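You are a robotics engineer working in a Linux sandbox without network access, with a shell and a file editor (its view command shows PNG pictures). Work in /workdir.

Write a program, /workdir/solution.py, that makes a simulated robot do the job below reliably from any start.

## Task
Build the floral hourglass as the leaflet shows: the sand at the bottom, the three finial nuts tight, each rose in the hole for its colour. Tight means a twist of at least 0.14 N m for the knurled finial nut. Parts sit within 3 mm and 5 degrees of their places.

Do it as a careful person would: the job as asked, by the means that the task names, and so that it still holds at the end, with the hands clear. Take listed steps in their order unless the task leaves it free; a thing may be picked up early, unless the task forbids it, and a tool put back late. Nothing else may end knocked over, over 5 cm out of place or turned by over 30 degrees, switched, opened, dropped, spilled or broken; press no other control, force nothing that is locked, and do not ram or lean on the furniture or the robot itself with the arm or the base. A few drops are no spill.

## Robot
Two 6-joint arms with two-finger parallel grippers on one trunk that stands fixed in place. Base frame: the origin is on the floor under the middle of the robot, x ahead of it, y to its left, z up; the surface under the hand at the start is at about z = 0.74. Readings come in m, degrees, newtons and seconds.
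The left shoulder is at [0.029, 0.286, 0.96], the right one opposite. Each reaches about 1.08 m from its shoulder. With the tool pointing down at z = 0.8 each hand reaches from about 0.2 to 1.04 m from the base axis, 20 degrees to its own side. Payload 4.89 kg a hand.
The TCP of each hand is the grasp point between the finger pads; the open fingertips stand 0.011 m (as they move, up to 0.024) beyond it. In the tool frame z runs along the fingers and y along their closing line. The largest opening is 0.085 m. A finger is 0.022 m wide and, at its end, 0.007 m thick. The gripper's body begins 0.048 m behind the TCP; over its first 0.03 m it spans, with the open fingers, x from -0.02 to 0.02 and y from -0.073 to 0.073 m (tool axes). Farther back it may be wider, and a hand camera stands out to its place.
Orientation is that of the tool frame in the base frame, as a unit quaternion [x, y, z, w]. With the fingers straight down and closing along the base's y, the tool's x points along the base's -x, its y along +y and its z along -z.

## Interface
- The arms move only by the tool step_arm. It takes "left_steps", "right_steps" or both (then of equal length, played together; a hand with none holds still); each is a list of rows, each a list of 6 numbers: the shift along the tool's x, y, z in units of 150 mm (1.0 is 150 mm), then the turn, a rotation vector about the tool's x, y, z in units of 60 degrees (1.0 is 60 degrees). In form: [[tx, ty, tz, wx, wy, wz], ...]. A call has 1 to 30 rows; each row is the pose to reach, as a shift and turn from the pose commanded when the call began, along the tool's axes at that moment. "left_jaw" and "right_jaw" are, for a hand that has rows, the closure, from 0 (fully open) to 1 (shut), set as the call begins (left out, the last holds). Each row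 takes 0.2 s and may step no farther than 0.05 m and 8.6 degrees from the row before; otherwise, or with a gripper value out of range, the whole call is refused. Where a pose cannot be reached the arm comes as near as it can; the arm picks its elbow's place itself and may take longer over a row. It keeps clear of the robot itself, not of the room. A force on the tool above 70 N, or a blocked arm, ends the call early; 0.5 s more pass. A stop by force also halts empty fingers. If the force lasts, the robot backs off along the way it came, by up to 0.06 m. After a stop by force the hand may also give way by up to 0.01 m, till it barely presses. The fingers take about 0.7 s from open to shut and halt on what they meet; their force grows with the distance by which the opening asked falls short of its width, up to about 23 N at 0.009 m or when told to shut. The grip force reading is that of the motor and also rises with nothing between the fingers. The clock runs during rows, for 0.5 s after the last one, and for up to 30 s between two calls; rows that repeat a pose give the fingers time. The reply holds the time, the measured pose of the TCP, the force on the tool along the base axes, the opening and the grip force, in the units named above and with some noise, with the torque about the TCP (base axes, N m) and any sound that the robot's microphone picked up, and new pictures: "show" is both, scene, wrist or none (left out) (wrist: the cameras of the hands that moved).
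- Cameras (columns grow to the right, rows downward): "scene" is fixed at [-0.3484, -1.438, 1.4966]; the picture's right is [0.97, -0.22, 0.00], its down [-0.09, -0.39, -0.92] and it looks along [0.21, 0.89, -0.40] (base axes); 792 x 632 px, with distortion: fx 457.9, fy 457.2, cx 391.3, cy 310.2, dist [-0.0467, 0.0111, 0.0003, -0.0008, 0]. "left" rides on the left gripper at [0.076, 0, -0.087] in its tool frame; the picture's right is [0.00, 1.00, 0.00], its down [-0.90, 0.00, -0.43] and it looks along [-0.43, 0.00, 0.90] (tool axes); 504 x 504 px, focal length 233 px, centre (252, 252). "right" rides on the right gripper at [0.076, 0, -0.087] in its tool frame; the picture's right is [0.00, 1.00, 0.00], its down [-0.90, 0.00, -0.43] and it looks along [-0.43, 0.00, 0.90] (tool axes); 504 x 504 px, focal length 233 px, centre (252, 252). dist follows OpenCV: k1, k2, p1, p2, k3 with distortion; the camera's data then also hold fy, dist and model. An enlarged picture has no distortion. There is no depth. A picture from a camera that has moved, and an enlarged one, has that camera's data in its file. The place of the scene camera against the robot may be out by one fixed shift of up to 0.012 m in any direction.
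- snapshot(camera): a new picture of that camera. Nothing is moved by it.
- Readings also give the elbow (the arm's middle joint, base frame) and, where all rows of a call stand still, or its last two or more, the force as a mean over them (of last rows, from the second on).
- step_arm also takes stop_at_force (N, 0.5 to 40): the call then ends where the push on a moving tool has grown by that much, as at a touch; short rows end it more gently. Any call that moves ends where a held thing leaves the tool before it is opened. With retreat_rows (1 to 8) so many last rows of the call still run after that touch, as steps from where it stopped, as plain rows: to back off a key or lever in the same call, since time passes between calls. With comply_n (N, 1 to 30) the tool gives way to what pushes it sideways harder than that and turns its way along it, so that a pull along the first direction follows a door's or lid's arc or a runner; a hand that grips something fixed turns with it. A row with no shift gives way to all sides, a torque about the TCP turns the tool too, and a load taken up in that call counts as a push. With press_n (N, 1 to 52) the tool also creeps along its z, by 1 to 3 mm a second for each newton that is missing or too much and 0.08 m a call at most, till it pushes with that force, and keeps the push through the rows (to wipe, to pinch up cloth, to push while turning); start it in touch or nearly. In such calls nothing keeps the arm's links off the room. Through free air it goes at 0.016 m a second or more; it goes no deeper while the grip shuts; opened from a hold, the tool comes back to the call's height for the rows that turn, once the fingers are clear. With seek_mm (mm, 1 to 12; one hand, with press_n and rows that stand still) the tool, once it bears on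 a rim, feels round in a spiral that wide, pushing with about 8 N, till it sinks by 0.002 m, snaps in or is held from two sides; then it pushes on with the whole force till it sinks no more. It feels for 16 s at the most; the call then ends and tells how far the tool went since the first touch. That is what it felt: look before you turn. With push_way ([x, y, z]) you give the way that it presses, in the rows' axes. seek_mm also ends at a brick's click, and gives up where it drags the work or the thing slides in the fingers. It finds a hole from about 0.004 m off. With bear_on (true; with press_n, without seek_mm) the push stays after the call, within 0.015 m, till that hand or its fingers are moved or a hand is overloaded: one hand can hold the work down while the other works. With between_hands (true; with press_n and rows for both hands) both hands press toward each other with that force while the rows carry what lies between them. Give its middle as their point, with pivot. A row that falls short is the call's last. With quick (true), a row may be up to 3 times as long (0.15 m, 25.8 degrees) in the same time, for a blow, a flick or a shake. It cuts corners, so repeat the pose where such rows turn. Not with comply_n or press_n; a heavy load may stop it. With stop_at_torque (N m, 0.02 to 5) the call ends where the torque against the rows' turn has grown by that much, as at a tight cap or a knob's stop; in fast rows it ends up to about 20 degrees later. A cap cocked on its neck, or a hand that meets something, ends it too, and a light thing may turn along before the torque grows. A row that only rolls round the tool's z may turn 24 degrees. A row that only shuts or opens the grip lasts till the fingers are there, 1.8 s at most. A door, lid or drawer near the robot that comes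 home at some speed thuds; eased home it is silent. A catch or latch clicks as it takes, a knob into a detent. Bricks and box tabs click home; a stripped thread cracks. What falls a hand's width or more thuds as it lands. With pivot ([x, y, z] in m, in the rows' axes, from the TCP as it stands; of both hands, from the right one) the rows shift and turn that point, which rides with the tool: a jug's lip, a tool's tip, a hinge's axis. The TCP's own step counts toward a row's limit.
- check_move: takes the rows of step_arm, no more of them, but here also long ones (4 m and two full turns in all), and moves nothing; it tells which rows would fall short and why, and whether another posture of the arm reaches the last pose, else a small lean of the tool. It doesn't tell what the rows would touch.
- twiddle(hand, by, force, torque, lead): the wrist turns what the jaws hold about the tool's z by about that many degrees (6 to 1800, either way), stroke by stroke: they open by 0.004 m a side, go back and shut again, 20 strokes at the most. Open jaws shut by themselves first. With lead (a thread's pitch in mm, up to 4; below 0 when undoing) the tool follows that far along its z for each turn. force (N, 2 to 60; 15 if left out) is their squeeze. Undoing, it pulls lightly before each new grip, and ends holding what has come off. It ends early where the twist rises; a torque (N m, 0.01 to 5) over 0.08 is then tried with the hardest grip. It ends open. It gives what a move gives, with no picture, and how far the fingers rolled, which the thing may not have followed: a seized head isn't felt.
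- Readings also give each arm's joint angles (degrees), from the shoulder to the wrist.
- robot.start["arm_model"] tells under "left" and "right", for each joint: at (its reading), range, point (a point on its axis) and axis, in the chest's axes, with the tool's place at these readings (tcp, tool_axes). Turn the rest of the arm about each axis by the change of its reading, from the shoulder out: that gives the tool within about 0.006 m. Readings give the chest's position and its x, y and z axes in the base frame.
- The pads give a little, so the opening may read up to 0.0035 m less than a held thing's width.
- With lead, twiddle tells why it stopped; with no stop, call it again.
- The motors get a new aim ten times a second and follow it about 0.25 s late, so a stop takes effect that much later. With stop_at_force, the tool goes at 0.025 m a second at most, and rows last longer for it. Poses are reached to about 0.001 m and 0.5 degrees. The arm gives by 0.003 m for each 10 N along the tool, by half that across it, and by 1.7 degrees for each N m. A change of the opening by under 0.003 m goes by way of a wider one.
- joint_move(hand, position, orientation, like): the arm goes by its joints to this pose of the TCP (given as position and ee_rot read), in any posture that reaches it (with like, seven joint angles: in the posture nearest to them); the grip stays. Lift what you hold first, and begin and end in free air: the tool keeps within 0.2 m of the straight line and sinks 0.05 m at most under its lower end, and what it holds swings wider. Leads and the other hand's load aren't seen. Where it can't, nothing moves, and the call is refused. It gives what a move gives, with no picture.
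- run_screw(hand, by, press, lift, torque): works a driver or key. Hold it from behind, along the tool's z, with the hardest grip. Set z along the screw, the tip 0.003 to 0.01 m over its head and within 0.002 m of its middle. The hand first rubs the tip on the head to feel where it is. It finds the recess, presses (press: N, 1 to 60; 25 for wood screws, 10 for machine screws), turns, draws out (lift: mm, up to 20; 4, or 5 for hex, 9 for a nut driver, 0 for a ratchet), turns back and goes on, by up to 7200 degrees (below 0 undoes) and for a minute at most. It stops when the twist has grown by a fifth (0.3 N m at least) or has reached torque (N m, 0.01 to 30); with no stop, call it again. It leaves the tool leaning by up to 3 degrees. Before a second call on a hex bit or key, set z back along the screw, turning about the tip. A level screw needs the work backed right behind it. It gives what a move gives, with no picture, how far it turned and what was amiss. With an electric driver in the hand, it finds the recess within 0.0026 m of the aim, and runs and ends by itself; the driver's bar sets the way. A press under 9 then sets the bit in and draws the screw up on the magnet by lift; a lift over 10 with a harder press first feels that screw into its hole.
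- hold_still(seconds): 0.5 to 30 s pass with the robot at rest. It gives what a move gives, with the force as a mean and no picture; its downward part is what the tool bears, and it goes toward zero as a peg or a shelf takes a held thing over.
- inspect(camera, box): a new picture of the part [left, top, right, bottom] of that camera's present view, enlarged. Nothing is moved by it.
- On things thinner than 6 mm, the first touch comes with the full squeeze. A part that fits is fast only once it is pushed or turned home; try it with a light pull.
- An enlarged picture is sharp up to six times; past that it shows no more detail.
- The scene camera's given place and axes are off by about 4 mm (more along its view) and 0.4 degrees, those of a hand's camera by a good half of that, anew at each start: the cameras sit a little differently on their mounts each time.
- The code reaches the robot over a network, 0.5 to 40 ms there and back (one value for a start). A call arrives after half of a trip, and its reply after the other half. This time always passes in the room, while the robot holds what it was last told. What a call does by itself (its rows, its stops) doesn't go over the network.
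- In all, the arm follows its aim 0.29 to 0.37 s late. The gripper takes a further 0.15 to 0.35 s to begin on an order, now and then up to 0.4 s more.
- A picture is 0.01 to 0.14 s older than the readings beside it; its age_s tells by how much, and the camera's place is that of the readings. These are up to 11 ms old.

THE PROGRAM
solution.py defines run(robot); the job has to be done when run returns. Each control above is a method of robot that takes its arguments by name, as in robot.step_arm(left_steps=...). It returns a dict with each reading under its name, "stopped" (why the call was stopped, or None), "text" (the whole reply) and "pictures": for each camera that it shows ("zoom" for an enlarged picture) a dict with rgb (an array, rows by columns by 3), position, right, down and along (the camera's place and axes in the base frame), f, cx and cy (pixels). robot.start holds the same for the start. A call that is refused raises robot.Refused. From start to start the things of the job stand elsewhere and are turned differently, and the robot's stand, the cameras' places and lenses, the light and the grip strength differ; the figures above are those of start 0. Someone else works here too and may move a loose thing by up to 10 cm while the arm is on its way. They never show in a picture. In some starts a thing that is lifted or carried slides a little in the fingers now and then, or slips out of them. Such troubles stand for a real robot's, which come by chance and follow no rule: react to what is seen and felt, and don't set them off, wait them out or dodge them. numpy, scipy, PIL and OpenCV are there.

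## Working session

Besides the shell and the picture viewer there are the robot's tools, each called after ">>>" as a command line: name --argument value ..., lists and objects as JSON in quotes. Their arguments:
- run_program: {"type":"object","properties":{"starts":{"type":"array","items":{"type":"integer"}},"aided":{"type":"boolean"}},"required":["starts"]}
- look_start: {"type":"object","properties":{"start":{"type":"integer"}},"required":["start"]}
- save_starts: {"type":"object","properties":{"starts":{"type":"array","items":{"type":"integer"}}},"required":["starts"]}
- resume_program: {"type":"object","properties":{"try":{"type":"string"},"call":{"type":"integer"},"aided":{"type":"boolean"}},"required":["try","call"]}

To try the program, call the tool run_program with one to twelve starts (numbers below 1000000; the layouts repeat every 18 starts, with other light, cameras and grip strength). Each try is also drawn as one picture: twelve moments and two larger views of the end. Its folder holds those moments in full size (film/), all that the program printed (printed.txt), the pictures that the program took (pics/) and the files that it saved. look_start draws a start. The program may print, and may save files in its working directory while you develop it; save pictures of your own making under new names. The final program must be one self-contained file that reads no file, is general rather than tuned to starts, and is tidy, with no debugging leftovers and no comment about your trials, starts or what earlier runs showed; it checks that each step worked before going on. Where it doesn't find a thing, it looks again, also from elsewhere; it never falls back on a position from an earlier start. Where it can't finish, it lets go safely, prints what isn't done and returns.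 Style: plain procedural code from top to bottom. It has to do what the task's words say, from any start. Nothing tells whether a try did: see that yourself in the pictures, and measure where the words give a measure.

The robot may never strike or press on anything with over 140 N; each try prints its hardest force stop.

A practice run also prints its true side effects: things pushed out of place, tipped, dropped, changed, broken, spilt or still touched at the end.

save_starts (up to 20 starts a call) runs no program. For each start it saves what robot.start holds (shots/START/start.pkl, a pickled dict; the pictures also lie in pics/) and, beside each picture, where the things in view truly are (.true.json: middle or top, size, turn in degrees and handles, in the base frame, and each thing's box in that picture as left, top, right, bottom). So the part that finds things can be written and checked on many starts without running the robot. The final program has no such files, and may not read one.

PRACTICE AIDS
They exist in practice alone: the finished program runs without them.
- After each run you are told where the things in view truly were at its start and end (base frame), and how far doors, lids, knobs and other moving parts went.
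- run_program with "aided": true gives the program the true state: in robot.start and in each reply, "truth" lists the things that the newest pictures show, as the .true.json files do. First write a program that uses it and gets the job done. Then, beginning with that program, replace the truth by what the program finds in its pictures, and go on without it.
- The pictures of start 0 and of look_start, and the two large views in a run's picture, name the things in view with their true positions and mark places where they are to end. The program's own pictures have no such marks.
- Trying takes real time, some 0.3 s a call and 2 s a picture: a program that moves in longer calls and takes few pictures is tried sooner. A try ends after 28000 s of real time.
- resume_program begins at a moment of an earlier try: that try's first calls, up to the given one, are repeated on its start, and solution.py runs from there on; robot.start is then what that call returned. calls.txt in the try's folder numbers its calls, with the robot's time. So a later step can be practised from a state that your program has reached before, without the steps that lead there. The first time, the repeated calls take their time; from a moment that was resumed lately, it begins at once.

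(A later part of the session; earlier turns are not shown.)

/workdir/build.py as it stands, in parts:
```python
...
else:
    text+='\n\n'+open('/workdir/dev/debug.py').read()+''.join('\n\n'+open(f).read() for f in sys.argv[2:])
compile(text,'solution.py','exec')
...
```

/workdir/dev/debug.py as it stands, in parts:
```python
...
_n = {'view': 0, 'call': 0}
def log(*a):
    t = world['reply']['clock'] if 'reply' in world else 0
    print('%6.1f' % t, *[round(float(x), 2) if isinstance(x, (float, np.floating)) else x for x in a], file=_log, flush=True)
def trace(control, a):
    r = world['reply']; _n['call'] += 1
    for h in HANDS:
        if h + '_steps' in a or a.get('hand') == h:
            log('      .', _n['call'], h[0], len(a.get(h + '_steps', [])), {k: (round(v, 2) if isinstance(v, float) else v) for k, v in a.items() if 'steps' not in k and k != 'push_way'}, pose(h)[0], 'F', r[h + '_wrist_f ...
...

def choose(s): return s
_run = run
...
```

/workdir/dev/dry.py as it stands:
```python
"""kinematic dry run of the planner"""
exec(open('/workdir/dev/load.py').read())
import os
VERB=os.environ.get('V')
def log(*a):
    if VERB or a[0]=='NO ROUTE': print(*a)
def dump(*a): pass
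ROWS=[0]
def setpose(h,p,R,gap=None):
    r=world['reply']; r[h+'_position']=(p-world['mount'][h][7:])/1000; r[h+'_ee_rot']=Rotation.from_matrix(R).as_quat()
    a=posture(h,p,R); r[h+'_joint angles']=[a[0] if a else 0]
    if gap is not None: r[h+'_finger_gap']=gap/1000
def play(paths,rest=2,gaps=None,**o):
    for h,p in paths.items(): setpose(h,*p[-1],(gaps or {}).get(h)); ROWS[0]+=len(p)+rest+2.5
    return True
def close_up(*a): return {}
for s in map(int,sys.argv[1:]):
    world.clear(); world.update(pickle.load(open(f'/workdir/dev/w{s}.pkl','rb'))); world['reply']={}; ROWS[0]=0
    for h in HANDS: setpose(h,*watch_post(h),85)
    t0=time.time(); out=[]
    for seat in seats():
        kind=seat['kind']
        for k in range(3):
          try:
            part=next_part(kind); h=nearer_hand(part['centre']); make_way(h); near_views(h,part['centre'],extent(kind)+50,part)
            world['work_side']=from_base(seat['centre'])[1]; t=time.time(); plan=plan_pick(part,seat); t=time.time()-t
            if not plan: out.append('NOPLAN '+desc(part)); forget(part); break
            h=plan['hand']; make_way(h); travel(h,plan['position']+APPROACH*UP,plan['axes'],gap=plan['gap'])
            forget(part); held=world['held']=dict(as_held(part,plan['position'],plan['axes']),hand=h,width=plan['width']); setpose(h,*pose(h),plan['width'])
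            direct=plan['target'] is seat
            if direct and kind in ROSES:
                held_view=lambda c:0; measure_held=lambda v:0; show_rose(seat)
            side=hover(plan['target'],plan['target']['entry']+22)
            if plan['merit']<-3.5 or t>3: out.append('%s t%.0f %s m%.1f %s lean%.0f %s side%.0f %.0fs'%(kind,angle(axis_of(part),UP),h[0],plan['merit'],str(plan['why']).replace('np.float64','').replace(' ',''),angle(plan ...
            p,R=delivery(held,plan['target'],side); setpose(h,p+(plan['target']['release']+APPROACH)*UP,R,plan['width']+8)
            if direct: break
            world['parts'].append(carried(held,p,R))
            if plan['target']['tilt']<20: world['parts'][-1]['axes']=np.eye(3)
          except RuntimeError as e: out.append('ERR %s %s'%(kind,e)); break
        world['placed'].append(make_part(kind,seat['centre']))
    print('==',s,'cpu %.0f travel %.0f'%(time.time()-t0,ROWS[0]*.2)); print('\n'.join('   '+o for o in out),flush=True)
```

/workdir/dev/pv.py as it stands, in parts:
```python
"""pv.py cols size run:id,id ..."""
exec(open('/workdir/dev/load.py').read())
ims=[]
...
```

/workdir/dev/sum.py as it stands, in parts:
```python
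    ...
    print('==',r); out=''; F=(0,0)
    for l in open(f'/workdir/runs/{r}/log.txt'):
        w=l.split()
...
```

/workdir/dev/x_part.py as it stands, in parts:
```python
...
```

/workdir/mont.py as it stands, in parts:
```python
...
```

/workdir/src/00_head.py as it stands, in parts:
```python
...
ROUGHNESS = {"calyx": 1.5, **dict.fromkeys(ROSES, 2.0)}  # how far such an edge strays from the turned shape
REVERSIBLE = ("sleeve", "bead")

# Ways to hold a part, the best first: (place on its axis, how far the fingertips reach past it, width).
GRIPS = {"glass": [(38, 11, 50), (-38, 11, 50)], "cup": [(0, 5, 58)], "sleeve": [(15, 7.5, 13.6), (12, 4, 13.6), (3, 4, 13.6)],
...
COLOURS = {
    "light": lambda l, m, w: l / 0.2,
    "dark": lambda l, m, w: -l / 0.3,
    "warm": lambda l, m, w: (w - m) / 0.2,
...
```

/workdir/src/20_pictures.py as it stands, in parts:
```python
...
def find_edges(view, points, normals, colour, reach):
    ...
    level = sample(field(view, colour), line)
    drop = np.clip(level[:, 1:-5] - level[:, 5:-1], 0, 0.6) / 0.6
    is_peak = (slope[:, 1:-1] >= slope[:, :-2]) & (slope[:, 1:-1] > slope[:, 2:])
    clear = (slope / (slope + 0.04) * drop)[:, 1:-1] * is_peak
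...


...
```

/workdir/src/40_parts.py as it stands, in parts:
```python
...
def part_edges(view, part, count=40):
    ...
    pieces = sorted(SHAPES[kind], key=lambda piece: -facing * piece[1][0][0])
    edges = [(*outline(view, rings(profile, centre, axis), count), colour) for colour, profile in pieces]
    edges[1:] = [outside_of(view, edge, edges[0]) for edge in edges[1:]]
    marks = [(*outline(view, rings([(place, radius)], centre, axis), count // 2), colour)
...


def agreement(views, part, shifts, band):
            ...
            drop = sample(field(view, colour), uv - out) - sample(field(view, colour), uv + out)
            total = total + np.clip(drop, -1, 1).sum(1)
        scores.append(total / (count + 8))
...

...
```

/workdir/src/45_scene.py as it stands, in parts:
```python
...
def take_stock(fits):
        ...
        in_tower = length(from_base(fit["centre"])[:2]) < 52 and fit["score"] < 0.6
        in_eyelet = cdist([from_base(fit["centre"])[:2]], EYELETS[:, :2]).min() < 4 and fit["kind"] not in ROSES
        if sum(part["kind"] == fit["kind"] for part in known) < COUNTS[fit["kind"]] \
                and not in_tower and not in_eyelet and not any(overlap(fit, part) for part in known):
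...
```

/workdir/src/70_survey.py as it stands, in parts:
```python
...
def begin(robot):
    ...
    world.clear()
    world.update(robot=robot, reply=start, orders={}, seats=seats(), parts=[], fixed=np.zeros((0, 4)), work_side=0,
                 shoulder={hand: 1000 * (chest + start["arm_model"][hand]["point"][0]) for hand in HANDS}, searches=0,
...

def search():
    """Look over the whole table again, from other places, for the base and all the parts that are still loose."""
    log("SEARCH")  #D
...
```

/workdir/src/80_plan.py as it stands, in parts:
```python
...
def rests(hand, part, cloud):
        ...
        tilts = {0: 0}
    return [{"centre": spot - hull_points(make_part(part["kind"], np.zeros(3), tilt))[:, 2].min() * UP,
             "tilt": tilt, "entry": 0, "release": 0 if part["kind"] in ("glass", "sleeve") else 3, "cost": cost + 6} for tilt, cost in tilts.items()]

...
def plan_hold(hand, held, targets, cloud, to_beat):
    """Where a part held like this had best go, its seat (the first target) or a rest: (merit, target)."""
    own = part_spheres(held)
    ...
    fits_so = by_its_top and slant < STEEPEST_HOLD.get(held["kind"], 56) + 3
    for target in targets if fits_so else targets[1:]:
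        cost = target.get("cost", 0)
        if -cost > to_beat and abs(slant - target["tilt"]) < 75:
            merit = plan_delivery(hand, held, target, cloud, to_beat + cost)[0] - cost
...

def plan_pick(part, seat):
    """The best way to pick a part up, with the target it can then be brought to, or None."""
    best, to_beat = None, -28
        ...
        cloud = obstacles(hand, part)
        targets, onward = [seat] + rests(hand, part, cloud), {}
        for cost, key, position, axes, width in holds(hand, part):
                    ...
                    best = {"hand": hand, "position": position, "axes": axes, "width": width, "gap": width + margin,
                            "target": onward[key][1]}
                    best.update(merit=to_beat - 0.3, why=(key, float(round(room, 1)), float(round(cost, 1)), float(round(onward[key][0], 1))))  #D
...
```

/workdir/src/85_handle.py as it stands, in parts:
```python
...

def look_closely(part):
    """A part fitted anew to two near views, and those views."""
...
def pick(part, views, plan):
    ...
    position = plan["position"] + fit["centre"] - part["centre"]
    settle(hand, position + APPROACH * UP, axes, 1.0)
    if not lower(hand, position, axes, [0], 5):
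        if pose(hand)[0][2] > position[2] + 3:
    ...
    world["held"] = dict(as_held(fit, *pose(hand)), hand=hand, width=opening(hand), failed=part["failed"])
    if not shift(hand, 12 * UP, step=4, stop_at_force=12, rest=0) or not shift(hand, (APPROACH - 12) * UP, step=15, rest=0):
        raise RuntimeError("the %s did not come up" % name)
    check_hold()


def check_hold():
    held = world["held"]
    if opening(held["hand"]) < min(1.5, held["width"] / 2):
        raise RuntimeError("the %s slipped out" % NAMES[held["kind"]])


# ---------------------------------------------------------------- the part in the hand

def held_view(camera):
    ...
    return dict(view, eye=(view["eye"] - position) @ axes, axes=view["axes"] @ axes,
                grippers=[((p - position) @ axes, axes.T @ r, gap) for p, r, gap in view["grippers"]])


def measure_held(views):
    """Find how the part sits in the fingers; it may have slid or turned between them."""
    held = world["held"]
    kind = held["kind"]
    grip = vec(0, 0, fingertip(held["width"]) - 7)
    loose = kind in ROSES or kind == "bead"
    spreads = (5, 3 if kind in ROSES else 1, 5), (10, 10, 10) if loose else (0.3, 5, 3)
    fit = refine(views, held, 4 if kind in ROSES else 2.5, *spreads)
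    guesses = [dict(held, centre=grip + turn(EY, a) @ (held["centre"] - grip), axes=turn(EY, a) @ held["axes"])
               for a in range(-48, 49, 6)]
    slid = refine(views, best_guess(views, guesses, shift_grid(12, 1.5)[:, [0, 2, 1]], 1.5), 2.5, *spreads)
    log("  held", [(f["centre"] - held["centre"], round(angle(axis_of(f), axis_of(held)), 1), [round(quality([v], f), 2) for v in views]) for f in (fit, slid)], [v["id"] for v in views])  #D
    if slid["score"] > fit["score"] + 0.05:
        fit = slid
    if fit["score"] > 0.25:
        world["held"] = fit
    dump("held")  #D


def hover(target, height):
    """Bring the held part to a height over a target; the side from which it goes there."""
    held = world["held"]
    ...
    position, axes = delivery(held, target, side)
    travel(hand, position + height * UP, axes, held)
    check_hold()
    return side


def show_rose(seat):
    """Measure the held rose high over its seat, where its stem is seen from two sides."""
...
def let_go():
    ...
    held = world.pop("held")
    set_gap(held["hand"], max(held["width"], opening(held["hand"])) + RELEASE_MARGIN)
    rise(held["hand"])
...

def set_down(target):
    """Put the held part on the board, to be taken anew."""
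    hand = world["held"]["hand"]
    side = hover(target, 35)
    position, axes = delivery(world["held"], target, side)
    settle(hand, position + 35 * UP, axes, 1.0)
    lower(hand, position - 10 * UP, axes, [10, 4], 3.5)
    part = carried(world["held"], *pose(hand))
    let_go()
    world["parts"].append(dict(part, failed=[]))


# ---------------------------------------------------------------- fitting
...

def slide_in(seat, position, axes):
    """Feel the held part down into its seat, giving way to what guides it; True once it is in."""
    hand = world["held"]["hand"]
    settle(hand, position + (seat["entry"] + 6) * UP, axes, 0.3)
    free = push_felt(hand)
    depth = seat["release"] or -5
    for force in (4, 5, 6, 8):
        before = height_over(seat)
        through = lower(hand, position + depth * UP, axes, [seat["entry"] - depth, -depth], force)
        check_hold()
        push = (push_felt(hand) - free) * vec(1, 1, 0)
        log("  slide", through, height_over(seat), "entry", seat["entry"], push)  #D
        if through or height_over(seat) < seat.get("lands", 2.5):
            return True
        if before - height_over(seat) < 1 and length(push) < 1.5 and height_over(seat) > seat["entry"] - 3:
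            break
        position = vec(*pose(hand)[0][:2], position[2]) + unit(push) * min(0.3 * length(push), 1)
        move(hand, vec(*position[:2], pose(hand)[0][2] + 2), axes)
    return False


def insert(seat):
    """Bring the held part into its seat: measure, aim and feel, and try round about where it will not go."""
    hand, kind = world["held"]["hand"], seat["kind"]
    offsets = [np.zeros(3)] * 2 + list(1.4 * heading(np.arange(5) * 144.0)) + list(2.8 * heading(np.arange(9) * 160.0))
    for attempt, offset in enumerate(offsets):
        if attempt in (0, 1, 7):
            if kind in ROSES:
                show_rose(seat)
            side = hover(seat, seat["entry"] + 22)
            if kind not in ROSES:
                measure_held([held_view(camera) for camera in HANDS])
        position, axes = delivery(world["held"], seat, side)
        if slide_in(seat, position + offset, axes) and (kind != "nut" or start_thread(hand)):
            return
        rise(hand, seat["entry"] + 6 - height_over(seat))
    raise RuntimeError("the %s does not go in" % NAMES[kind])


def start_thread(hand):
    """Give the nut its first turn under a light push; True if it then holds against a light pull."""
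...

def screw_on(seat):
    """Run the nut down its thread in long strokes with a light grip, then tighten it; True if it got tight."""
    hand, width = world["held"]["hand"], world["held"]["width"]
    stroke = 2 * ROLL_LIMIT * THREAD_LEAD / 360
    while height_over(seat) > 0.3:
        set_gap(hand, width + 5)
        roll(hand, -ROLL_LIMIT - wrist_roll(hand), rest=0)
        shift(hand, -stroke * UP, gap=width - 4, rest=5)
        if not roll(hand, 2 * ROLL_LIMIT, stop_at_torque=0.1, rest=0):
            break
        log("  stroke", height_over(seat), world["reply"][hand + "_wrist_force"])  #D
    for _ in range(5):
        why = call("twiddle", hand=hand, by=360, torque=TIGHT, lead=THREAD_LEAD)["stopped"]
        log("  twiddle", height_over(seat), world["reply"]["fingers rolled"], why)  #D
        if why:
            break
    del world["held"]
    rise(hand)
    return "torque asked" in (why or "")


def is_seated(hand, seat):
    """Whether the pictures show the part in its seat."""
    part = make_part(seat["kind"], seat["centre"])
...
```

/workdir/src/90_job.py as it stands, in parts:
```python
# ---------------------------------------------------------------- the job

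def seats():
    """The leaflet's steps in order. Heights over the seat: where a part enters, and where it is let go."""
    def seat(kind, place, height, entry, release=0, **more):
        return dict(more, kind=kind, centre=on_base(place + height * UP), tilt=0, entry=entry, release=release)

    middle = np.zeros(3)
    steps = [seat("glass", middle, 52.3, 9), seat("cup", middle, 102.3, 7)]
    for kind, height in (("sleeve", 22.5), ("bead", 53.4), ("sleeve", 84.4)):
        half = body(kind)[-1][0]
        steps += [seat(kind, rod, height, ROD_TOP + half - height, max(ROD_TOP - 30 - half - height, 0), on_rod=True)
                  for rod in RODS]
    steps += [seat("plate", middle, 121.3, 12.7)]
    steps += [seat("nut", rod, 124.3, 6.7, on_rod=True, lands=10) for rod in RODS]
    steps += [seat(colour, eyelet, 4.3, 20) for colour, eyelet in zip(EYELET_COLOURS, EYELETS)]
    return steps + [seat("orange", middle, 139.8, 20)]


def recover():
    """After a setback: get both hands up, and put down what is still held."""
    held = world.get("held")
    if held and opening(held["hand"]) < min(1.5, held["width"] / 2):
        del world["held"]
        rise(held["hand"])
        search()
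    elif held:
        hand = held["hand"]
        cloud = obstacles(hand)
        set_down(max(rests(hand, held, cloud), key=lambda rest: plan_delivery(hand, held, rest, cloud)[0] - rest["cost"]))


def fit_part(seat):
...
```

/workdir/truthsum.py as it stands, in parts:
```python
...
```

```bash
cd /workdir && cat > dev/heldset.py <<'E'
exec(open('/workdir/dev/load.py').read())
import re
def held_cases(r):
    V,W=read_run(r); H=[w for w in W if w[0]=='held']; k=0
    for l in open(f'/workdir/runs/{r}/log.txt'):
        w=l.split()
        if len(w)>2 and w[1]=='STEP': n=0
        if len(w)>2 and w[1]=='held':
            ids=eval(l[l.rindex('['):]); n+=1
            if k>=len(H): break
            world.update(H[k][1]); k+=1
            held=world['held']; out=[]
            for i in ids:
                v=mk(V,i); p,R=tool_pose(V[i][2],held['hand'])
                out.append(dict(v,eye=(v['eye']-p)@R,axes=v['axes']@R,grippers=[((q-p)@R,R.T@s,g) for q,s,g in v['grippers']]))
            yield n,held,out
E
cat > /tmp/h.py <<'E'
exec(open('/workdir/dev/heldset.py').read())
ims=[]
for r,ids in (('013_start6',(82,89,138)),('013_start9',(115,160,136)),('013_start3',(133,126))):
    for n,held,views in held_cases(r):
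        if views[0]['id'] in ids:
            if views[0]['id']==160: held=dict(held,centre=held['centre']-vec(1.9,-.7,12.7))
            ims.append(np.vstack([cv2.resize(draw(v,[held]),(200,200),interpolation=cv2.INTER_AREA) if 0 else crop(v,held,190) for v in views]))
        if views[0]['id']>max(ids): break
from PIL import Image
Image.fromarray(np.hstack(ims)).save('/workdir/m.png')
E
python3 /tmp/h.py
```

```text
(no output)
```

View /workdir/m.png

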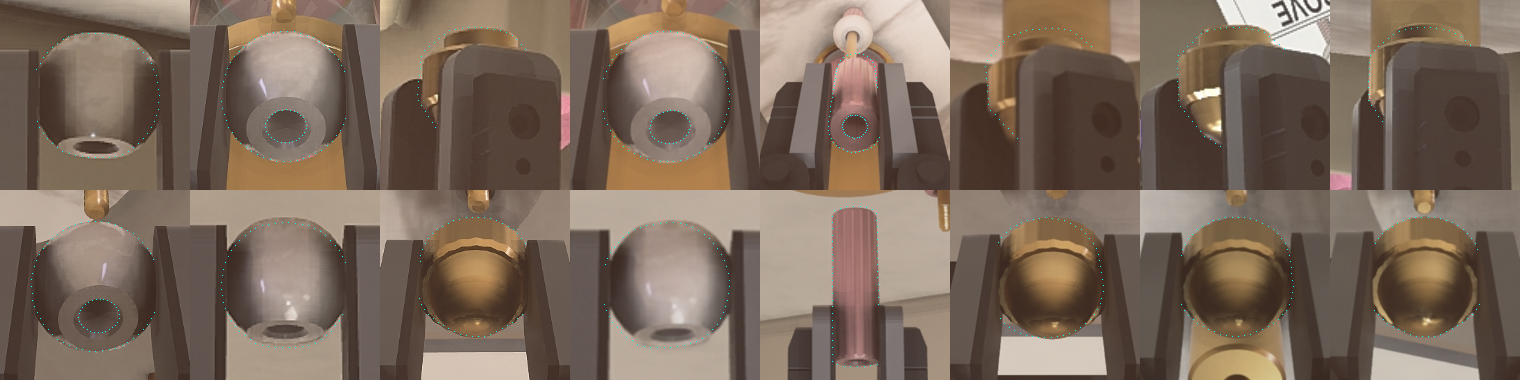

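```bash
cd /workdir && cat > /tmp/e3.py <<'E'
exec(open('/workdir/dev/ed.py').read())
sub('20','''    drop = np.clip(level[:, 1:-5] - level[:, 5:-1], 0, 0.6) / 0.6
''','''    drop = 1 if colour == "any" else np.clip(level[:, 1:-5] - level[:, 5:-1], 0, 0.6) / 0.6
''')
sub('00','''    "light": lambda l, m, w: l / 0.2,
''','''    **dict.fromkeys(("light", "any"), lambda l, m, w: l / 0.2),
''')
sub('00','''REVERSIBLE = ("sleeve", "bead")
''','''REVERSIBLE = ("sleeve", "bead")
MIRRORING = ("bead", "nut")  # between the dark fingers their edges may be lighter or darker than what is behind
''')
sub('40','''    edges = [(*outline(view, rings(profile, centre, axis), count), colour) for colour, profile in pieces]
''','''    if kind in MIRRORING and "hand" in part:
        pieces = [("any", profile) for _, profile in pieces]
    edges = [(*outline(view, rings(profile, centre, axis), count), colour) for colour, profile in pieces]
''')
sub('40','''np.clip(drop, -1, 1).sum(1)''','''np.clip(np.abs(drop) if colour == "any" else drop, -1, 1).sum(1)''')
put('85','measure_held','''
def measure_held(views):
    """Find how the part sits in the fingers; it may have slid or turned between them."""
    held = world["held"]
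    kind = held["kind"]
    grip = vec(0, 0, fingertip(held["width"]) - 7)
    loose = kind in ROSES or kind == "bead"
    spreads = (5, 3 if kind in ROSES else 1, 5), (10, 10, 10) if loose else (0.3, 5, 3)
    fits = [refine(views, held, 4 if kind in ROSES else 2, *spreads)]
    for reach, step, most in ((5, 1, 12), (12, 1.5, 48)):
        guesses = [dict(held, centre=grip + turn(EY, a) @ (held["centre"] - grip), axes=turn(EY, a) @ held["axes"])
                   for a in np.arange(-most, most + 1, 4 * step)]
        guess = best_guess(views, guesses, shift_grid(reach, step)[:, [0, 2, 1]], step)
        fits.append(refine(views, guess, 1.5 * step, *spreads))
    fit = max(fits, key=lambda each: each["score"] - length(each["centre"] - held["centre"]) / 70
              - angle(axis_of(each), axis_of(held)) / 300)
    log("  held", [(f["centre"] - held["centre"], round(angle(axis_of(f), axis_of(held)), 1), [round(quality([v], f), 2) for v in views]) for f in (fit, fits[0])], [v["id"] for v in views])  #D
    if fit["score"] > 0.3:
        world["held"] = fit
    dump("held")  #D
''')
E
python3 /tmp/e3.py; cat > /tmp/h.py <<'E'
exec(open('/workdir/dev/heldset.py').read())
log=lambda *a:0; dump=log
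rng=np.random.default_rng(0)
import collections
S=collections.defaultdict(list)
for r in sys.argv[1:]:
    for n,held,views in held_cases(r):
        if n>1: continue
        if r[-1]=='9' and views[0]['id']==160: held=dict(held,centre=held['centre']-vec(.7,.2,13.4))
        world['held']=held; measure_held(views); a=world['held']; errs=[]
        for d,t in ((vec(1,0.3,-1),2),(vec(-1,-.3,3),-6),(vec(2,0,-5),10)):
            world['held']=dict(a,centre=a['centre']+d,axes=turn(EY,t)@a['axes']); measure_held(views); b=world['held']
            tip=lambda p:p['centre']+axis_of(p)*body(p['kind'])[0][0]
            errs.append(length((tip(b)-tip(a))))
        S[held['kind']].append('%s:%.0f/%.0f(%s)'%(views[0]['id'],10*a['score'],10*length(a['centre']-held['centre']),','.join('%.0f'%(10*e) for e in errs)))
for k in S: print(k,' '.join(S[k]))
E
export OMP_NUM_THREADS=1 OPENBLAS_NUM_THREADS=1; (python3 /tmp/h.py 013_start3 > /tmp/o1 & python3 /tmp/h.py 013_start6 013_start9 > /tmp/o2; wait; cat /tmp/o1 /tmp/o2)
```

```text
glass 40:9/0(0,0,0)
cup 47:7/1(0,0,0)
sleeve 54:8/0(0,0,0) 61:7/19(2,2,2) 70:8/0(0,1,4) 98:8/0(0,0,0) 105:8/1(0,0,0) 112:8/1(4,2,0)
bead 77:9/1(1,0,2) 84:5/3(1,1,0) 91:9/0(17,35,62)
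plate 119:7/1(0,0,0)
nut 126:8/2(4,41,39) 133:8/4(19,37,61) 140:7/2(2,4,70)
pink 152:9/0(0,0,0) 175:8/0(0,0,1)
cream 159:6/3(3,8,2) 167:9/0(0,0,0)
orange 186:7/0(0,0,0)
glass 40:9/1(0,0,0) 43:8/1(0,0,0)
cup 47:8/0(0,0,0) 50:7/1(0,2,1)
sleeve 54:8/0(0,0,0) 61:8/0(0,0,0) 68:8/1(1,1,1) 96:8/0(0,0,0) 103:7/0(0,0,0) 110:7/2(1,1,1) 57:7/3(2,5,3) 64:7/0(1,1,2) 71:8/0(5,3,3) 122:8/0(0,0,0) 129:8/0(0,0,0) 136:7/1(1,67,48)
bead 75:8/10(1,0,1) 82:5/2(0,4,0) 89:8/14(1,2,0) 78:8/2(1,0,0) 85:5/1(0,0,0) 115:8/9(2,1,2)
plate 117:8/0(0,0,0) 143:7/0(0,0,0)
nut 124:8/2(4,34,31) 131:8/2(19,7,4) 138:7/6(1,14,70) 153:8/6(3,42,41) 160:7/11(28,32,58)
pink 147:9/0(0,0,0)
cream 158:8/0(0,0,0)
```

```bash
cd /workdir && cat > /tmp/e4.py <<'E'
exec(open('/workdir/dev/ed.py').read())
put('85','show_rose','''
def show_held(seat):
    """Measure the held part over its seat; a small one is shown to the other hand's camera from two sides."""
    held = world["held"]
    hand, kind = held["hand"], held["kind"]
    cloud, load = obstacles(hand), load_boxes(held)
    height = max(seat["entry"] + 25, (190 - seat["place"][2]) * (kind in ROSES))
    high = dict(seat, centre=seat["centre"] + height * UP)
    final = plan_delivery(hand, held, seat, cloud)[1] or 0
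    sides = [side for side in final + np.arange(-180, 180, 15)
             if clearance(hand, *delivery(held, high, side), held["width"], cloud, load) > 8]
    if not sides:
        raise RuntimeError("there is no room for the %s as it is held" % NAMES[kind])
    last = min(sides, key=lambda side: abs(side - final))
    rolls = {side: posture(hand, *delivery(held, high, side))[0] for side in sides}
    facing = bearing(pose(other(hand))[0] - seat["centre"])
    if kind in MIRRORING:
        first = min(sides, key=lambda side: max(abs(wrap(2 * (side - facing))), 30) + abs(rolls[side] - rolls[last]) / 4)
    else:
        first = min(sides, key=lambda side: abs(abs(rolls[side] - rolls[last]) - 60) + abs(rolls[side] - wrist_roll(hand)) / 9)
    views = []
    for side in [last] if first == last or kind in ("glass", "cup", "plate") else [first, last]:
        travel(hand, *delivery(held, high, side), held)
        check_hold()
        views.append(held_view(other(hand)))
    measure_held(views + [held_view(hand)])
''')
sub('85','''    travel(hand, position + height * UP, axes, held)
    check_hold()
''','''    now, now_axes = ordered(hand)
    if length(now - position - height * UP) < 10 and max(map(angle, now_axes.T, axes.T)) < 6:
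        move(hand, position + height * UP, axes, rest=1)
    else:
        travel(hand, position + height * UP, axes, held)
    check_hold()
''')
put('85','set_down','''
def set_down(target):
    """Put the held part on the board, to be taken anew."""
    hand = world["held"]["hand"]
    side = hover(target, 25)
    position, axes = delivery(world["held"], target, side)
    lower(hand, position - 10 * UP, axes, [15, 10, 4], 3.5)
    part = carried(world["held"], *pose(hand))
    del part["hand"]
    let_go()
    world["parts"].append(dict(part, failed=[]))
''')
put('85','slide_in','''
def slide_in(seat, position, axes):
    """Feel the held part down into its seat, giving way to what guides it; True once it is in."""
    hand, entry, depth = world["held"]["hand"], seat["entry"], seat["release"] or -5
    settle(hand, position + (entry + 5) * UP, axes)
    free = push_felt(hand)
    for goal, force in [(entry - 4, 3.5)] + [(depth, 6.5)] * 6:
        through = lower(hand, position + goal * UP, axes, [entry - goal, entry - 6 - goal, -goal], force)
        check_hold()
        height = height_over(seat)
        log("  slide", through, height, "entry", entry)  #D
        if through and goal == depth:
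            return depth > 0
        if through:
            continue
        if height < seat.get("lands", seat["release"] + 2.5):
            return True
        push = (push_felt(hand) - free) * vec(1, 1, 0)
        log("  push", push)  #D
        if height > entry - 2 and length(push) < 1.5:
            break
        position = vec(*pose(hand)[0][:2], position[2]) + unit(push) * min(0.2 * length(push), 0.8)
        move(hand, vec(*position[:2], pose(hand)[0][2] + 2), axes, rest=1)
    return False
''')
put('85','insert','''
def insert(seat):
    """Bring the held part into its seat: measure, aim and feel, and try round about where it will not go."""
    hand, kind = world["held"]["hand"], seat["kind"]
    for radii in ([0], [0, 0.8, 0.8, 0.8], [0, 1.5, 1.5, 1.5, 1.5, 2.3, 2.3, 2.3, 2.3]):
        show_held(seat)
        if not follow_base([close_up(camera, world["base"], 300) for camera in HANDS]):
            world["lost"] = True
            raise RuntimeError("the base has moved")
        side = hover(seat, seat["entry"] + 22)
        position, axes = delivery(world["held"], seat, side)
        for k, radius in enumerate(radii):
            if slide_in(seat, position + radius * heading(137.5 * k), axes) and (kind != "nut" or start_thread(hand)):
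                return
            rise(hand, seat["entry"] + 8 - height_over(seat))
            if kind == "nut":
                roll(hand, posture(hand, position, axes, 12)[0] - wrist_roll(hand), rest=0)
    raise RuntimeError("the %s does not go in" % NAMES[kind])
''')
sub('85','''    settle(hand, position + APPROACH * UP, axes, 1.0)
    if not lower''','''    move(hand, position + (APPROACH - 8) * UP, axes, rest=1)
    if not lower''')
sub('85','''        why = call("twiddle", hand=hand, by=360, torque=TIGHT, lead=THREAD_LEAD)["stopped"]
''','''        why = call("twiddle", hand=hand, by=360, torque=TIGHT, lead=THREAD_LEAD)["stopped"]
        take_reading(hand)
''')
sub('85','''        shift(hand, -stroke * UP, gap=width - 4, rest=5)
''','''        move(hand, vec(*middle[:2], ordered(hand)[0][2] - stroke), gap=width - 4, rest=5)
''')
sub('85','''    stroke = 2 * ROLL_LIMIT * THREAD_LEAD / 360
''','''    stroke = 2 * ROLL_LIMIT * THREAD_LEAD / 360
    middle = seat["centre"] - world["held"]["centre"][2] * ordered(hand)[1][:, 2]
''')
put('85','is_seated','''
def is_seated(seat):
    """Whether the part is in its seat: the pictures show it there, or else it is nowhere else on the table."""
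    kind = seat["kind"]
    part = dict(make_part(kind, seat["centre"]), planted=True)
    views = [close_up(hand, seat["centre"], extent(kind) + 40) for hand in HANDS]
    fits = [refine([view], part, 2.5, (1.5, 1.5, 1), (2, 2, 2)) for view in views]
    log("  seated", [(fit["centre"] - part["centre"], round(fit["score"], 2)) for fit in fits], [v["id"] for v in views])  #D
    if max(fit["score"] for fit in fits) > 0.45:
        return True
    search()
    return sum(each["kind"] == kind and each["score"] > 0.5 for each in world["parts"]) < still_to_fit(kind)
''')
sub('40','''    if kind in MIRRORING and "hand" in part:''','''    if part.get("planted"):
        pieces = [piece for piece in pieces if piece[0] != "stem"]
    if kind in MIRRORING and "hand" in part:''')
sub('45',''' < 4 and fit["kind"] not in ROSES
''',''' < 4 and fit["score"] < 0.6
''')
sub('85','''        search()
        raise RuntimeError("the %s is not where it was" % NAMES[kind])''','''        world["lost"] = True
        raise RuntimeError("the %s is not where it was" % NAMES[kind])''')
E
python3 /tmp/e4.py; cat > /tmp/n.py <<'E'
exec(open('/workdir/dev/load.py').read())
V,W=read_run('013_start9'); w=[x for x in W if x[0]=='end'][-1]; world.update(w[1]); world['reply']=w[2]
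world.update(site=world['base'],site_axes=world['base_axes'],seats=[])
for p in world['parts']:
    if p['kind'] in JOB_KINDS: print(desc(p))
print(world['board'],world['base'])
E
python3 /tmp/n.py; awk 'NR>1242' runs/013_start9/log.txt | grep "look" | head -3 | cut -c1-150
```

```text
cream(802.5,-481.5,751.5 t63/-64 s0.93)
orange(627.6,-155.8,760.1 t63/-175 s0.92)
cream(572.1,-94.0,750.1 t65/-178 s0.87)
pink(911.2,-115.0,749.8 t62/-65 s0.79)
pink(892.4,-380.5,757.0 t56/-162 s0.77)
nut(570.1,-127.0,749.9 t116/-146 s0.71)
[[-180.  -409.5]
 [ 120.   409.5]] [777.86 -50.1  773.03]
1763.3   look nut(570.2,-126.6,746.7 t119/-150 s0.60) -> nut(570.3,-126.8,748.8 t117/-147 s0.71) -1.94 [199, 200]
1794.5   look nut(570.3,-126.8,749.8 t117/-147 s0.71) -> nut(570.1,-127.0,748.7 t116/-146 s0.70) -2.13 [201, 202]
1823.4   look nut(570.1,-127.0,749.8 t116/-146 s0.70) -> nut(570.0,-127.1,749.2 t116/-146 s0.73) -1.65 [203, 204]
```

```bash
cd /workdir && cat > /tmp/e5.py <<'E'
exec(open('/workdir/dev/ed.py').read())
sub('85','(10, 10, 10) if loose else (0.3, 5, 3)','(10, 10, 10) if loose else (0.3, 0.3 if kind == "nut" else 5, 3)')
sub('85','''    fit = max(fits, key=lambda each: each["score"] - length(each["centre"] - held["centre"]) / 70
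              - angle(axis_of(each), axis_of(held)) / 300)
''','''    fit = max(fits, key=lambda each: each["score"] + 0.03 * (each is fits[0])
              - length(each["centre"] - held["centre"]) / 70 - angle(axis_of(each), axis_of(held)) / 300)
''')
put('85','check_hold','''
def check_hold():
    held = world["held"]
    if opening(held["hand"]) < min(1.5, held["width"] / 2):
        del world["held"]
        world["lost"] = True
        raise RuntimeError("the %s slipped out" % NAMES[held["kind"]])
''')
sub('85','''    if not shift(hand, 12 * UP, step=4, stop_at_force=12, rest=0) or not shift(hand, (APPROACH - 12) * UP, step=15, rest=0):
        raise RuntimeError("the %s did not come up" % name)
    check_hold()
''','''    is_up = shift(hand, 12 * UP, step=4, stop_at_force=12, rest=0) and shift(hand, (APPROACH - 12) * UP, step=15, rest=0)
    check_hold()
    if not is_up:
        raise RuntimeError("the %s did not come up" % name)
''')
sub('85','''def look_closely(part):''','''def neighbour(part):
    """The nearest other loose part, if it lies close enough to be in the fingers' way."""
    gaps = [(cdist(hull_points(part), part_spheres(each)[:, :3]).min(), each) for each in world["parts"]
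            if each is not part and each["kind"] in JOB_KINDS]
    return min(gaps + [(25, None)], key=lambda gap: gap[0])[1]


def look_closely(part):''')
put('85','screw_on','''
def screw_on(seat):
    """Run the nut down its thread in long strokes with a light grip, then tighten it; True if it got tight."""
    held = world["held"]
    hand, stroke = held["hand"], 2 * ROLL_LIMIT * THREAD_LEAD / 360
    while height_over(seat) > 0.3:
        set_gap(hand, held["width"] + 6)
        roll(hand, -ROLL_LIMIT - wrist_roll(hand), rest=1)
        position, axes = ordered(hand)
        move(hand, vec(*seat["centre"][:2], position[2] - stroke), swing(axes[:, 2], -UP) @ axes,
             gap=held["width"] - 4, rest=5)
        if not roll(hand, 2 * ROLL_LIMIT, stop_at_torque=0.1, rest=0):
            break
        log("  stroke", height_over(seat), world["reply"][hand + "_wrist_force"])  #D
    for _ in range(6):
        why = call("twiddle", hand=hand, by=360, torque=TIGHT, lead=THREAD_LEAD)["stopped"] or ""
        take_reading(hand)
        log("  twiddle", height_over(seat), world["reply"]["fingers rolled"], why or None)  #D
        if "torque asked" in why:
            break
    let_go()
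    return "torque asked" in why
''')
sub('85','max(held["width"], opening(held["hand"])) + RELEASE_MARGIN)','held["width"] + RELEASE_MARGIN)')
sub('80','''its seat (the first target) or a rest''','''its seat or a rest''')
sub('80','''    for target in targets if fits_so else targets[1:]:
        cost = target.get("cost", 0)
        if -cost > to_beat and abs(slant - target["tilt"]) < 75:''','''    for target in targets:
        cost = target.get("cost", 0)
        if -cost > to_beat and abs(slant - target["tilt"]) < 75 and (fits_so or "kind" not in target):''')
sub('80','''def plan_pick(part, seat):
    """The best way to pick a part up, with the target it can then be brought to, or None."""''','''def plan_pick(part, seats):
    """The best way to pick a part up, with the seat or the rest it can then be brought to, or None."""''')
sub('80','[seat] + rests(hand, part, cloud)','seats + rests(hand, part, cloud)')
sub('80','''                            "target": onward[key][1]}''','''                            "room": room, "target": onward[key][1]}''')
sub('80','''    return [{"centre": spot - hull_points(make_part(part["kind"], np.zeros(3), tilt))[:, 2].min() * UP,
             "tilt": tilt, "entry": 0, "release": 0 if part["kind"] in ("glass", "sleeve") else 3, "cost": cost + 6} for tilt, cost in tilts.items()]''','''    if "hand" in part:
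        tilts[angle(axis_of(part), -UP)] = 20
    return [{"centre": spot - hull_points(make_part(part["kind"], np.zeros(3), tilt))[:, 2].min() * UP, "tilt": tilt,
             "entry": 0, "release": 0 if part["kind"] in ("glass", "sleeve") else 3, "cost": cost + 6}
            for tilt, cost in tilts.items()]''')
open('/workdir/src/90_job.py','w').write('''# ---------------------------------------------------------------- the job

def leaflet():
    """The seats in the leaflet's order. Heights over a seat: where a part enters, and where it is let go."""
    def seat(kind, place, height, entry, release=0, **more):
        return dict(more, kind=kind, place=place + height * UP, tilt=0, entry=entry, release=release, done=False)

    middle = np.zeros(3)
    seats = [seat("glass", middle, 52.3, 9), seat("cup", middle, 102.3, 7)]
    for kind, height in (("sleeve", 22.5), ("bead", 53.4), ("sleeve", 84.4)):
        half = body(kind)[-1][0]
        seats += [seat(kind, rod, height, ROD_TOP + half - height, max(ROD_TOP - 30 - half - height, 0), on_rod=True)
                  for rod in RODS]
    seats += [seat("plate", middle, 121.3, 12.7)]
    seats += [seat("nut", rod, 124.3, 6.7, on_rod=True, lands=10) for rod in RODS]
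    seats += [seat(colour, eyelet, 4.3, 20) for colour, eyelet in zip(EYELET_COLOURS, EYELETS)]
    return seats + [seat("orange", middle, 139.8, 20)]


def free_hands():
    """After a setback: get both hands up, and put down what is still held."""
    for hand in HANDS:
        if pose(hand)[0][2] < world["base"][2] + 25:
            rise(hand)
    if "held" in world:
        check_hold()
        held = world["held"]
        hand, cloud = held["hand"], obstacles(held["hand"])
        set_down(max(rests(hand, held, cloud), key=lambda rest: plan_delivery(hand, held, rest, cloud)[0] - rest["cost"]))


def fetch(seat):
    """Pick up a part for a seat, or one that is in its way; the target to which it can be brought."""
    part, views = look_closely(next_part(seat["kind"]))
    world["work_side"] = seat["place"][1]
    plan, blocker = plan_pick(part, [seat]), neighbour(part)
    if (plan is None or plan["room"] < 1.5) and blocker and len(blocker.get("failed", ())) <= len(part["failed"]):
        log("  ASIDE", desc(blocker), plan and plan["room"])  #D
        part, views = look_closely(blocker)
        plan = plan_pick(part, [seat] * (part["kind"] == seat["kind"]))
    if plan is None:
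        part["failed"].append(np.eye(3))
        raise RuntimeError("there is no way to take the %s" % NAMES[part["kind"]])
    log("  plan", plan["hand"], plan["merit"], plan["why"], "lean", angle(plan["axes"][:, 2], -UP), "direct" if plan["target"] is seat else plan["target"])  #D
    pick(part, views, plan)
    return plan["target"]


def fit_part(seat):
    """Get a part of the right kind into a seat, by way of the board if it has to be taken anew."""
    kind = seat["kind"]
    log("STEP", seat["kind"], seat["centre"])  #D
    dump("step")  #D
    for _ in range(12):
        try:
            free_hands()
            if world.pop("lost", False):
                search()
            target = fetch(seat)
            if target is not seat:
                set_down(target)
                continue
            insert(seat)
            if kind in ROSES:
                shift(world["held"]["hand"], -4 * UP, step=1, stop_at_force=7)
            if kind != "nut":
                let_go()
            elif not screw_on(seat) and is_seated(seat):
                raise LookupError("a nut does not get tight")
            if is_seated(seat):
                seat["done"] = True
                return
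        except RuntimeError as setback:
            print("Trying again:", setback)
            log("SETBACK", setback)  #D
    raise LookupError("the %s could not be fitted" % NAMES[kind])


def run(robot):
    begin(robot)
    troubles = RuntimeError, LookupError, robot.Refused
    try:
        survey()
        choose()  #D
        for seat in world["seats"]:
            if seat.get("skip"): continue  #D
            fit_part(seat)
    except troubles as trouble:
        print("Giving up:", trouble)
        log("GIVEUP", __import__("traceback").format_exc())  #D
    try:
        if "board" in world:
            free_hands()
            for hand in HANDS:
                make_way(hand)
    except troubles as trouble:
        print("The hands are not parked:", trouble)
    missing = [NAMES[seat["kind"]] for seat in world["seats"] if not seat["done"]]
    print("Not fitted: " + ", ".join(missing) if missing else "The hourglass is built.")
''')
sub('70','seats=seats()','seats=leaflet()')
sub('/workdir/dev/debug.py','def choose(s): return s','def choose(): pass\nCAP = 2400')
sub('/workdir/dev/debug.py',"_n['call'] += 1\n    for h","_n['call'] += 1\n    if r['clock'] > CAP or _n.get('set', 0) > 9: raise TimeoutError('cap')\n    for h")
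sub('/workdir/dev/debug.py',"def log(*a):\n","def log(*a):\n    if a[0] == 'SETBACK': _n['set'] = _n.get('set', 0) + 1\n    if a[0] == 'STEP': _n['set'] = 4; a += ('rss', __import__('resource').getrusage(0).ru_maxrss // 1024)\n")
open('/workdir/dev/x_part.py','w').write('def choose():\n    for k, s in enumerate(world["seats"]): s["skip"] = k not in (0, 1, 2, 5, 15, 17)\n')
open('/workdir/dev/dry.py','w').write('''"""kinematic dry run of the planner"""
exec(open('/workdir/dev/load.py').read())
import os
VERB=os.environ.get('V')
def log(*a):
    if VERB or a[0]=='NO ROUTE': print(*a)
    if a[0]=='    route' and (a[2]<20 or a[1]>4): out.append('%s route%d/%d'%(kind,a[2],a[1]))
    if a[0]=='  ASIDE': out.append('ASIDE %s %s'%a[1:])
    if a[0]=='  plan' and (a[2]<-5): out.append('%s %s m%.1f %s lean%.0f %s'%(kind,a[1][0],a[2],str(a[3]).replace('np.float64','').replace(' ',''),a[5],'D' if a[6]=='direct' else 'S%d'%a[6]['tilt']))
def dump(*a): pass
ROWS=[0]
def setpose(h,p,R,gap=None):
    r=world['reply']; r[h+'_position']=(p-world['mount'][h][7:])/1000; r[h+'_ee_rot']=Rotation.from_matrix(R).as_quat()
    a=posture(h,p,R,12); r[h+'_joint angles']=[a[0] if a else 0]; world['orders'][h]=(p,R,1)
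    if gap is not None: r[h+'_finger_gap']=gap/1000
def play(paths,rest=2,gaps=None,**o):
    for h,p in paths.items(): setpose(h,*p[-1],(gaps or {}).get(h)); ROWS[0]+=len(p)+rest+2.5
    return True
def close_up(*a): return {}
held_view=lambda c:0; measure_held=lambda v:0
def look_closely(part):
    h=nearer_hand(part['centre']); make_way(h); near_views(h,part['centre'],extent(part['kind'])+50,part); part.setdefault('failed',[]); return part,[]
def pick(part,views,plan):
    h=plan['hand']; make_way(h); travel(h,plan['position']+APPROACH*UP,plan['axes'],gap=plan['gap'])
    forget(part); world['held']=dict(as_held(part,plan['position'],plan['axes']),hand=h,width=plan['width']); setpose(h,*pose(h),plan['width'])
for s in sys.argv[1:]:
    world.clear(); world.update(pickle.load(open(f'/workdir/dev/w{s}.pkl','rb'))); ROWS[0]=0
    world.update(reply={},orders={},seats=leaflet(),site=world['base'],site_axes=world['base_axes']); place_base(world['base'],world['base_axes'])
    for h in HANDS: setpose(h,*watch_post(h),85)
    t0=time.time(); out=[]
    for seat in world['seats']:
        kind=seat['kind']
        for k in range(4):
          try:
            target=fetch(seat); held=world['held']; h=held['hand']
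            if target is seat: show_held(seat)
            side=hover(target,target['entry']+22)
            p,R=delivery(held,target,side); setpose(h,p+(target['release']+APPROACH)*UP,R,held['width']+8); del world['held']
            if target is seat: break
            world['parts'].append(carried(held,p,R)); del world['parts'][-1]['hand']
            if target['tilt']<20: world['parts'][-1]['axes']=np.eye(3)
          except RuntimeError as e: out.append('ERR %s %s'%(kind,e)); break
        seat['done']=True
    for h in HANDS: make_way(h)
    print('==',s,'cpu %.0f travel %.0f'%(time.time()-t0,ROWS[0]*.2),'; '.join(out),flush=True)
''')
E
python3 /tmp/e5.py; cat > /tmp/b.py <<'E'
exec(open('/workdir/dev/load.py').read())
for s in ('012_start0','012_start4','013_start3','013_start6','013_start7','013_start9'):
    V,W=read_run(s); world.update(W[0][1]); world.update(site=world['base'],site_axes=world['base_axes'],seats=[])
    F=find_surroundings([[mk(V,i) for i in (21,23,25)],[mk(V,i) for i in (22,24,26)]])
    world['fixed']=np.vstack([F,board_spheres()])
    pickle.dump(dict(world),open('/workdir/dev/w%s.pkl'%s[-1],'wb'))
E
export OMP_NUM_THREADS=1 OPENBLAS_NUM_THREADS=1; python3 /tmp/b.py; (python3 dev/dry.py 0 3 4 > /tmp/o1 2>&1 & python3 dev/dry.py 6 7 9 > /tmp/o2 2>&1; wait; cat /tmp/o1 /tmp/o2)
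```

```text
== 0 cpu 25 travel 338 glass l m-8.3 ((64,0,0),9.5,0.0,-8.1) lean5 S0; cream r m-12.9 ((64,3,-7),3.5,4.5,-6.4) lean0 S66; cream r m-14.0 ((80,3,-7),2.9,4.2,-6.5) lean5 S80; orange r m-13.3 ((144,2,0),12.0,2.6,-10.8) lean36 S90
== 3 cpu 20 travel 326 pink l m-17.6 ((96,1,0),0.6,3.4,-6.5) lean35 S66
== 4 cpu 18 travel 297 sleeve l m-8.1 ((32,2,-7),4.4,5.9,-1.4) lean58 D; cream r m-7.2 ((56,0,0),2.8,1.4,-2.4) lean23 D; cream r m-7.6 ((72,1,0),4.6,0.9,-6.0) lean4 S66
== 6 cpu 18 travel 287 sleeve l m-11.4 ((32,2,-7),2.5,5.9,-1.5) lean59 D; pink r m-6.2 ((40,1,0),3.6,2.7,-1.6) lean27 D; ERR cream there is no way to take the cream rose; cream r m-6.2 ((56,1,7),5.1,3.9,-1.6) lean15 D
== 7 cpu 20 travel 307 sleeve l m-15.2 ((-56,2,7),2.9,4.1,-7.9) lean32 S0; pink r m-5.8 ((32,1,-3.5),4.3,3.8,-1.2) lean36 D; pink r m-13.3 ((128,1,-7),5.9,4.6,-8.1) lean52 S80
== 9 cpu 25 travel 344 glass l m-13.5 ((80,0,0),4.6,1.4,-11.4) lean25 S12; glass route10/4; nut r m-7.2 ((8,0,0),5.1,0.1,-6.4) lean8 S0; nut r m-16.4 ((-104,0,0),4.2,0.3,-15.3) lean17 S90; nut r m-10.7 ((-56,1,0),4.8,1.7,-8.3) lean34 S0; pink r m-10.8 ((72,1,3.5),3.1,1.9,-6.0) lean10 S66; pink route10/4; pink route10/4
```

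```bash
cd /workdir && awk '/STEP cream/{c++} c>=1' runs/013_start6/log.txt | grep " look\| plan\|SETB" | head -5 | cut -c1-200; cat > /tmp/n.py <<'E'
exec(open('/workdir/dev/load.py').read())
import re
V,W=read_run('013_start6'); world.update(pickle.load(open('/workdir/dev/w6.pkl','rb')))
L=[l for l in open('/workdir/runs/013_start6/log.txt') if ' look cream' in l and '->' in l]
ids=eval(L[0][L[0].rindex('['):])
P=[p for p in world['parts'] if p['kind']=='cream']; print([desc(p) for p in P])
p=max(P,key=lambda p:p['centre'][0])
F=world['fixed']; F=F[length((F[:,:3]-p['centre'])[:,:2])<70]; F=F[F[:,3]==5]
print(np.unique(F[F[:,2]>795][:,[0,2]].round(),axis=0).T)
ims=[]
for i in ids+[ids[1]+1]:
    v=mk(V,i); im=draw(v,[p])
    for a in project(v,F[:,:3]): cv2.circle(im,tuple(np.int32(a)),2,(255,0,0),-1)
    ims.append(im)
from PIL import Image
Image.fromarray(np.hstack(ims)).save('/workdir/m.png')
E
python3 /tmp/n.py
```

```text
1227.2   look cream(810.6,-511.9,751.9 t65/-98 s0.89) -> cream(810.3,-511.8,751.6 t65/-99 s0.82) -0.03 [152, 153]
1227.2   plan right -4.88 ((56, 1, 0), 6.4, 2.2, -2.2) lean 15.61 direct
1232.1   last look cream(810.3,-511.8,751.7 t65/-99 s0.76) 0.71 154
1235.4 SETBACK the fingers met something above the cream rose
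1242.4   look cream(570.6,-414.9,760.6 t64/-126 s0.90) -> cream(570.0,-414.1,759.8 t65/-127 s0.73) -0.16 [155, 156]
['cream(570.6,-414.9,760.6 t64/-126 s0.90)', 'cream(810.6,-511.9,751.9 t65/-98 s0.89)']
[[829. 830. 830. 831. 831. 831. 831. 831. 832. 833. 833. 833. 834. 834. 835. 835. 849.]
 [798. 809. 819. 804. 809. 810. 819. 824. 824. 795. 809. 810. 804. 819. 804. 819. 798.]]
```

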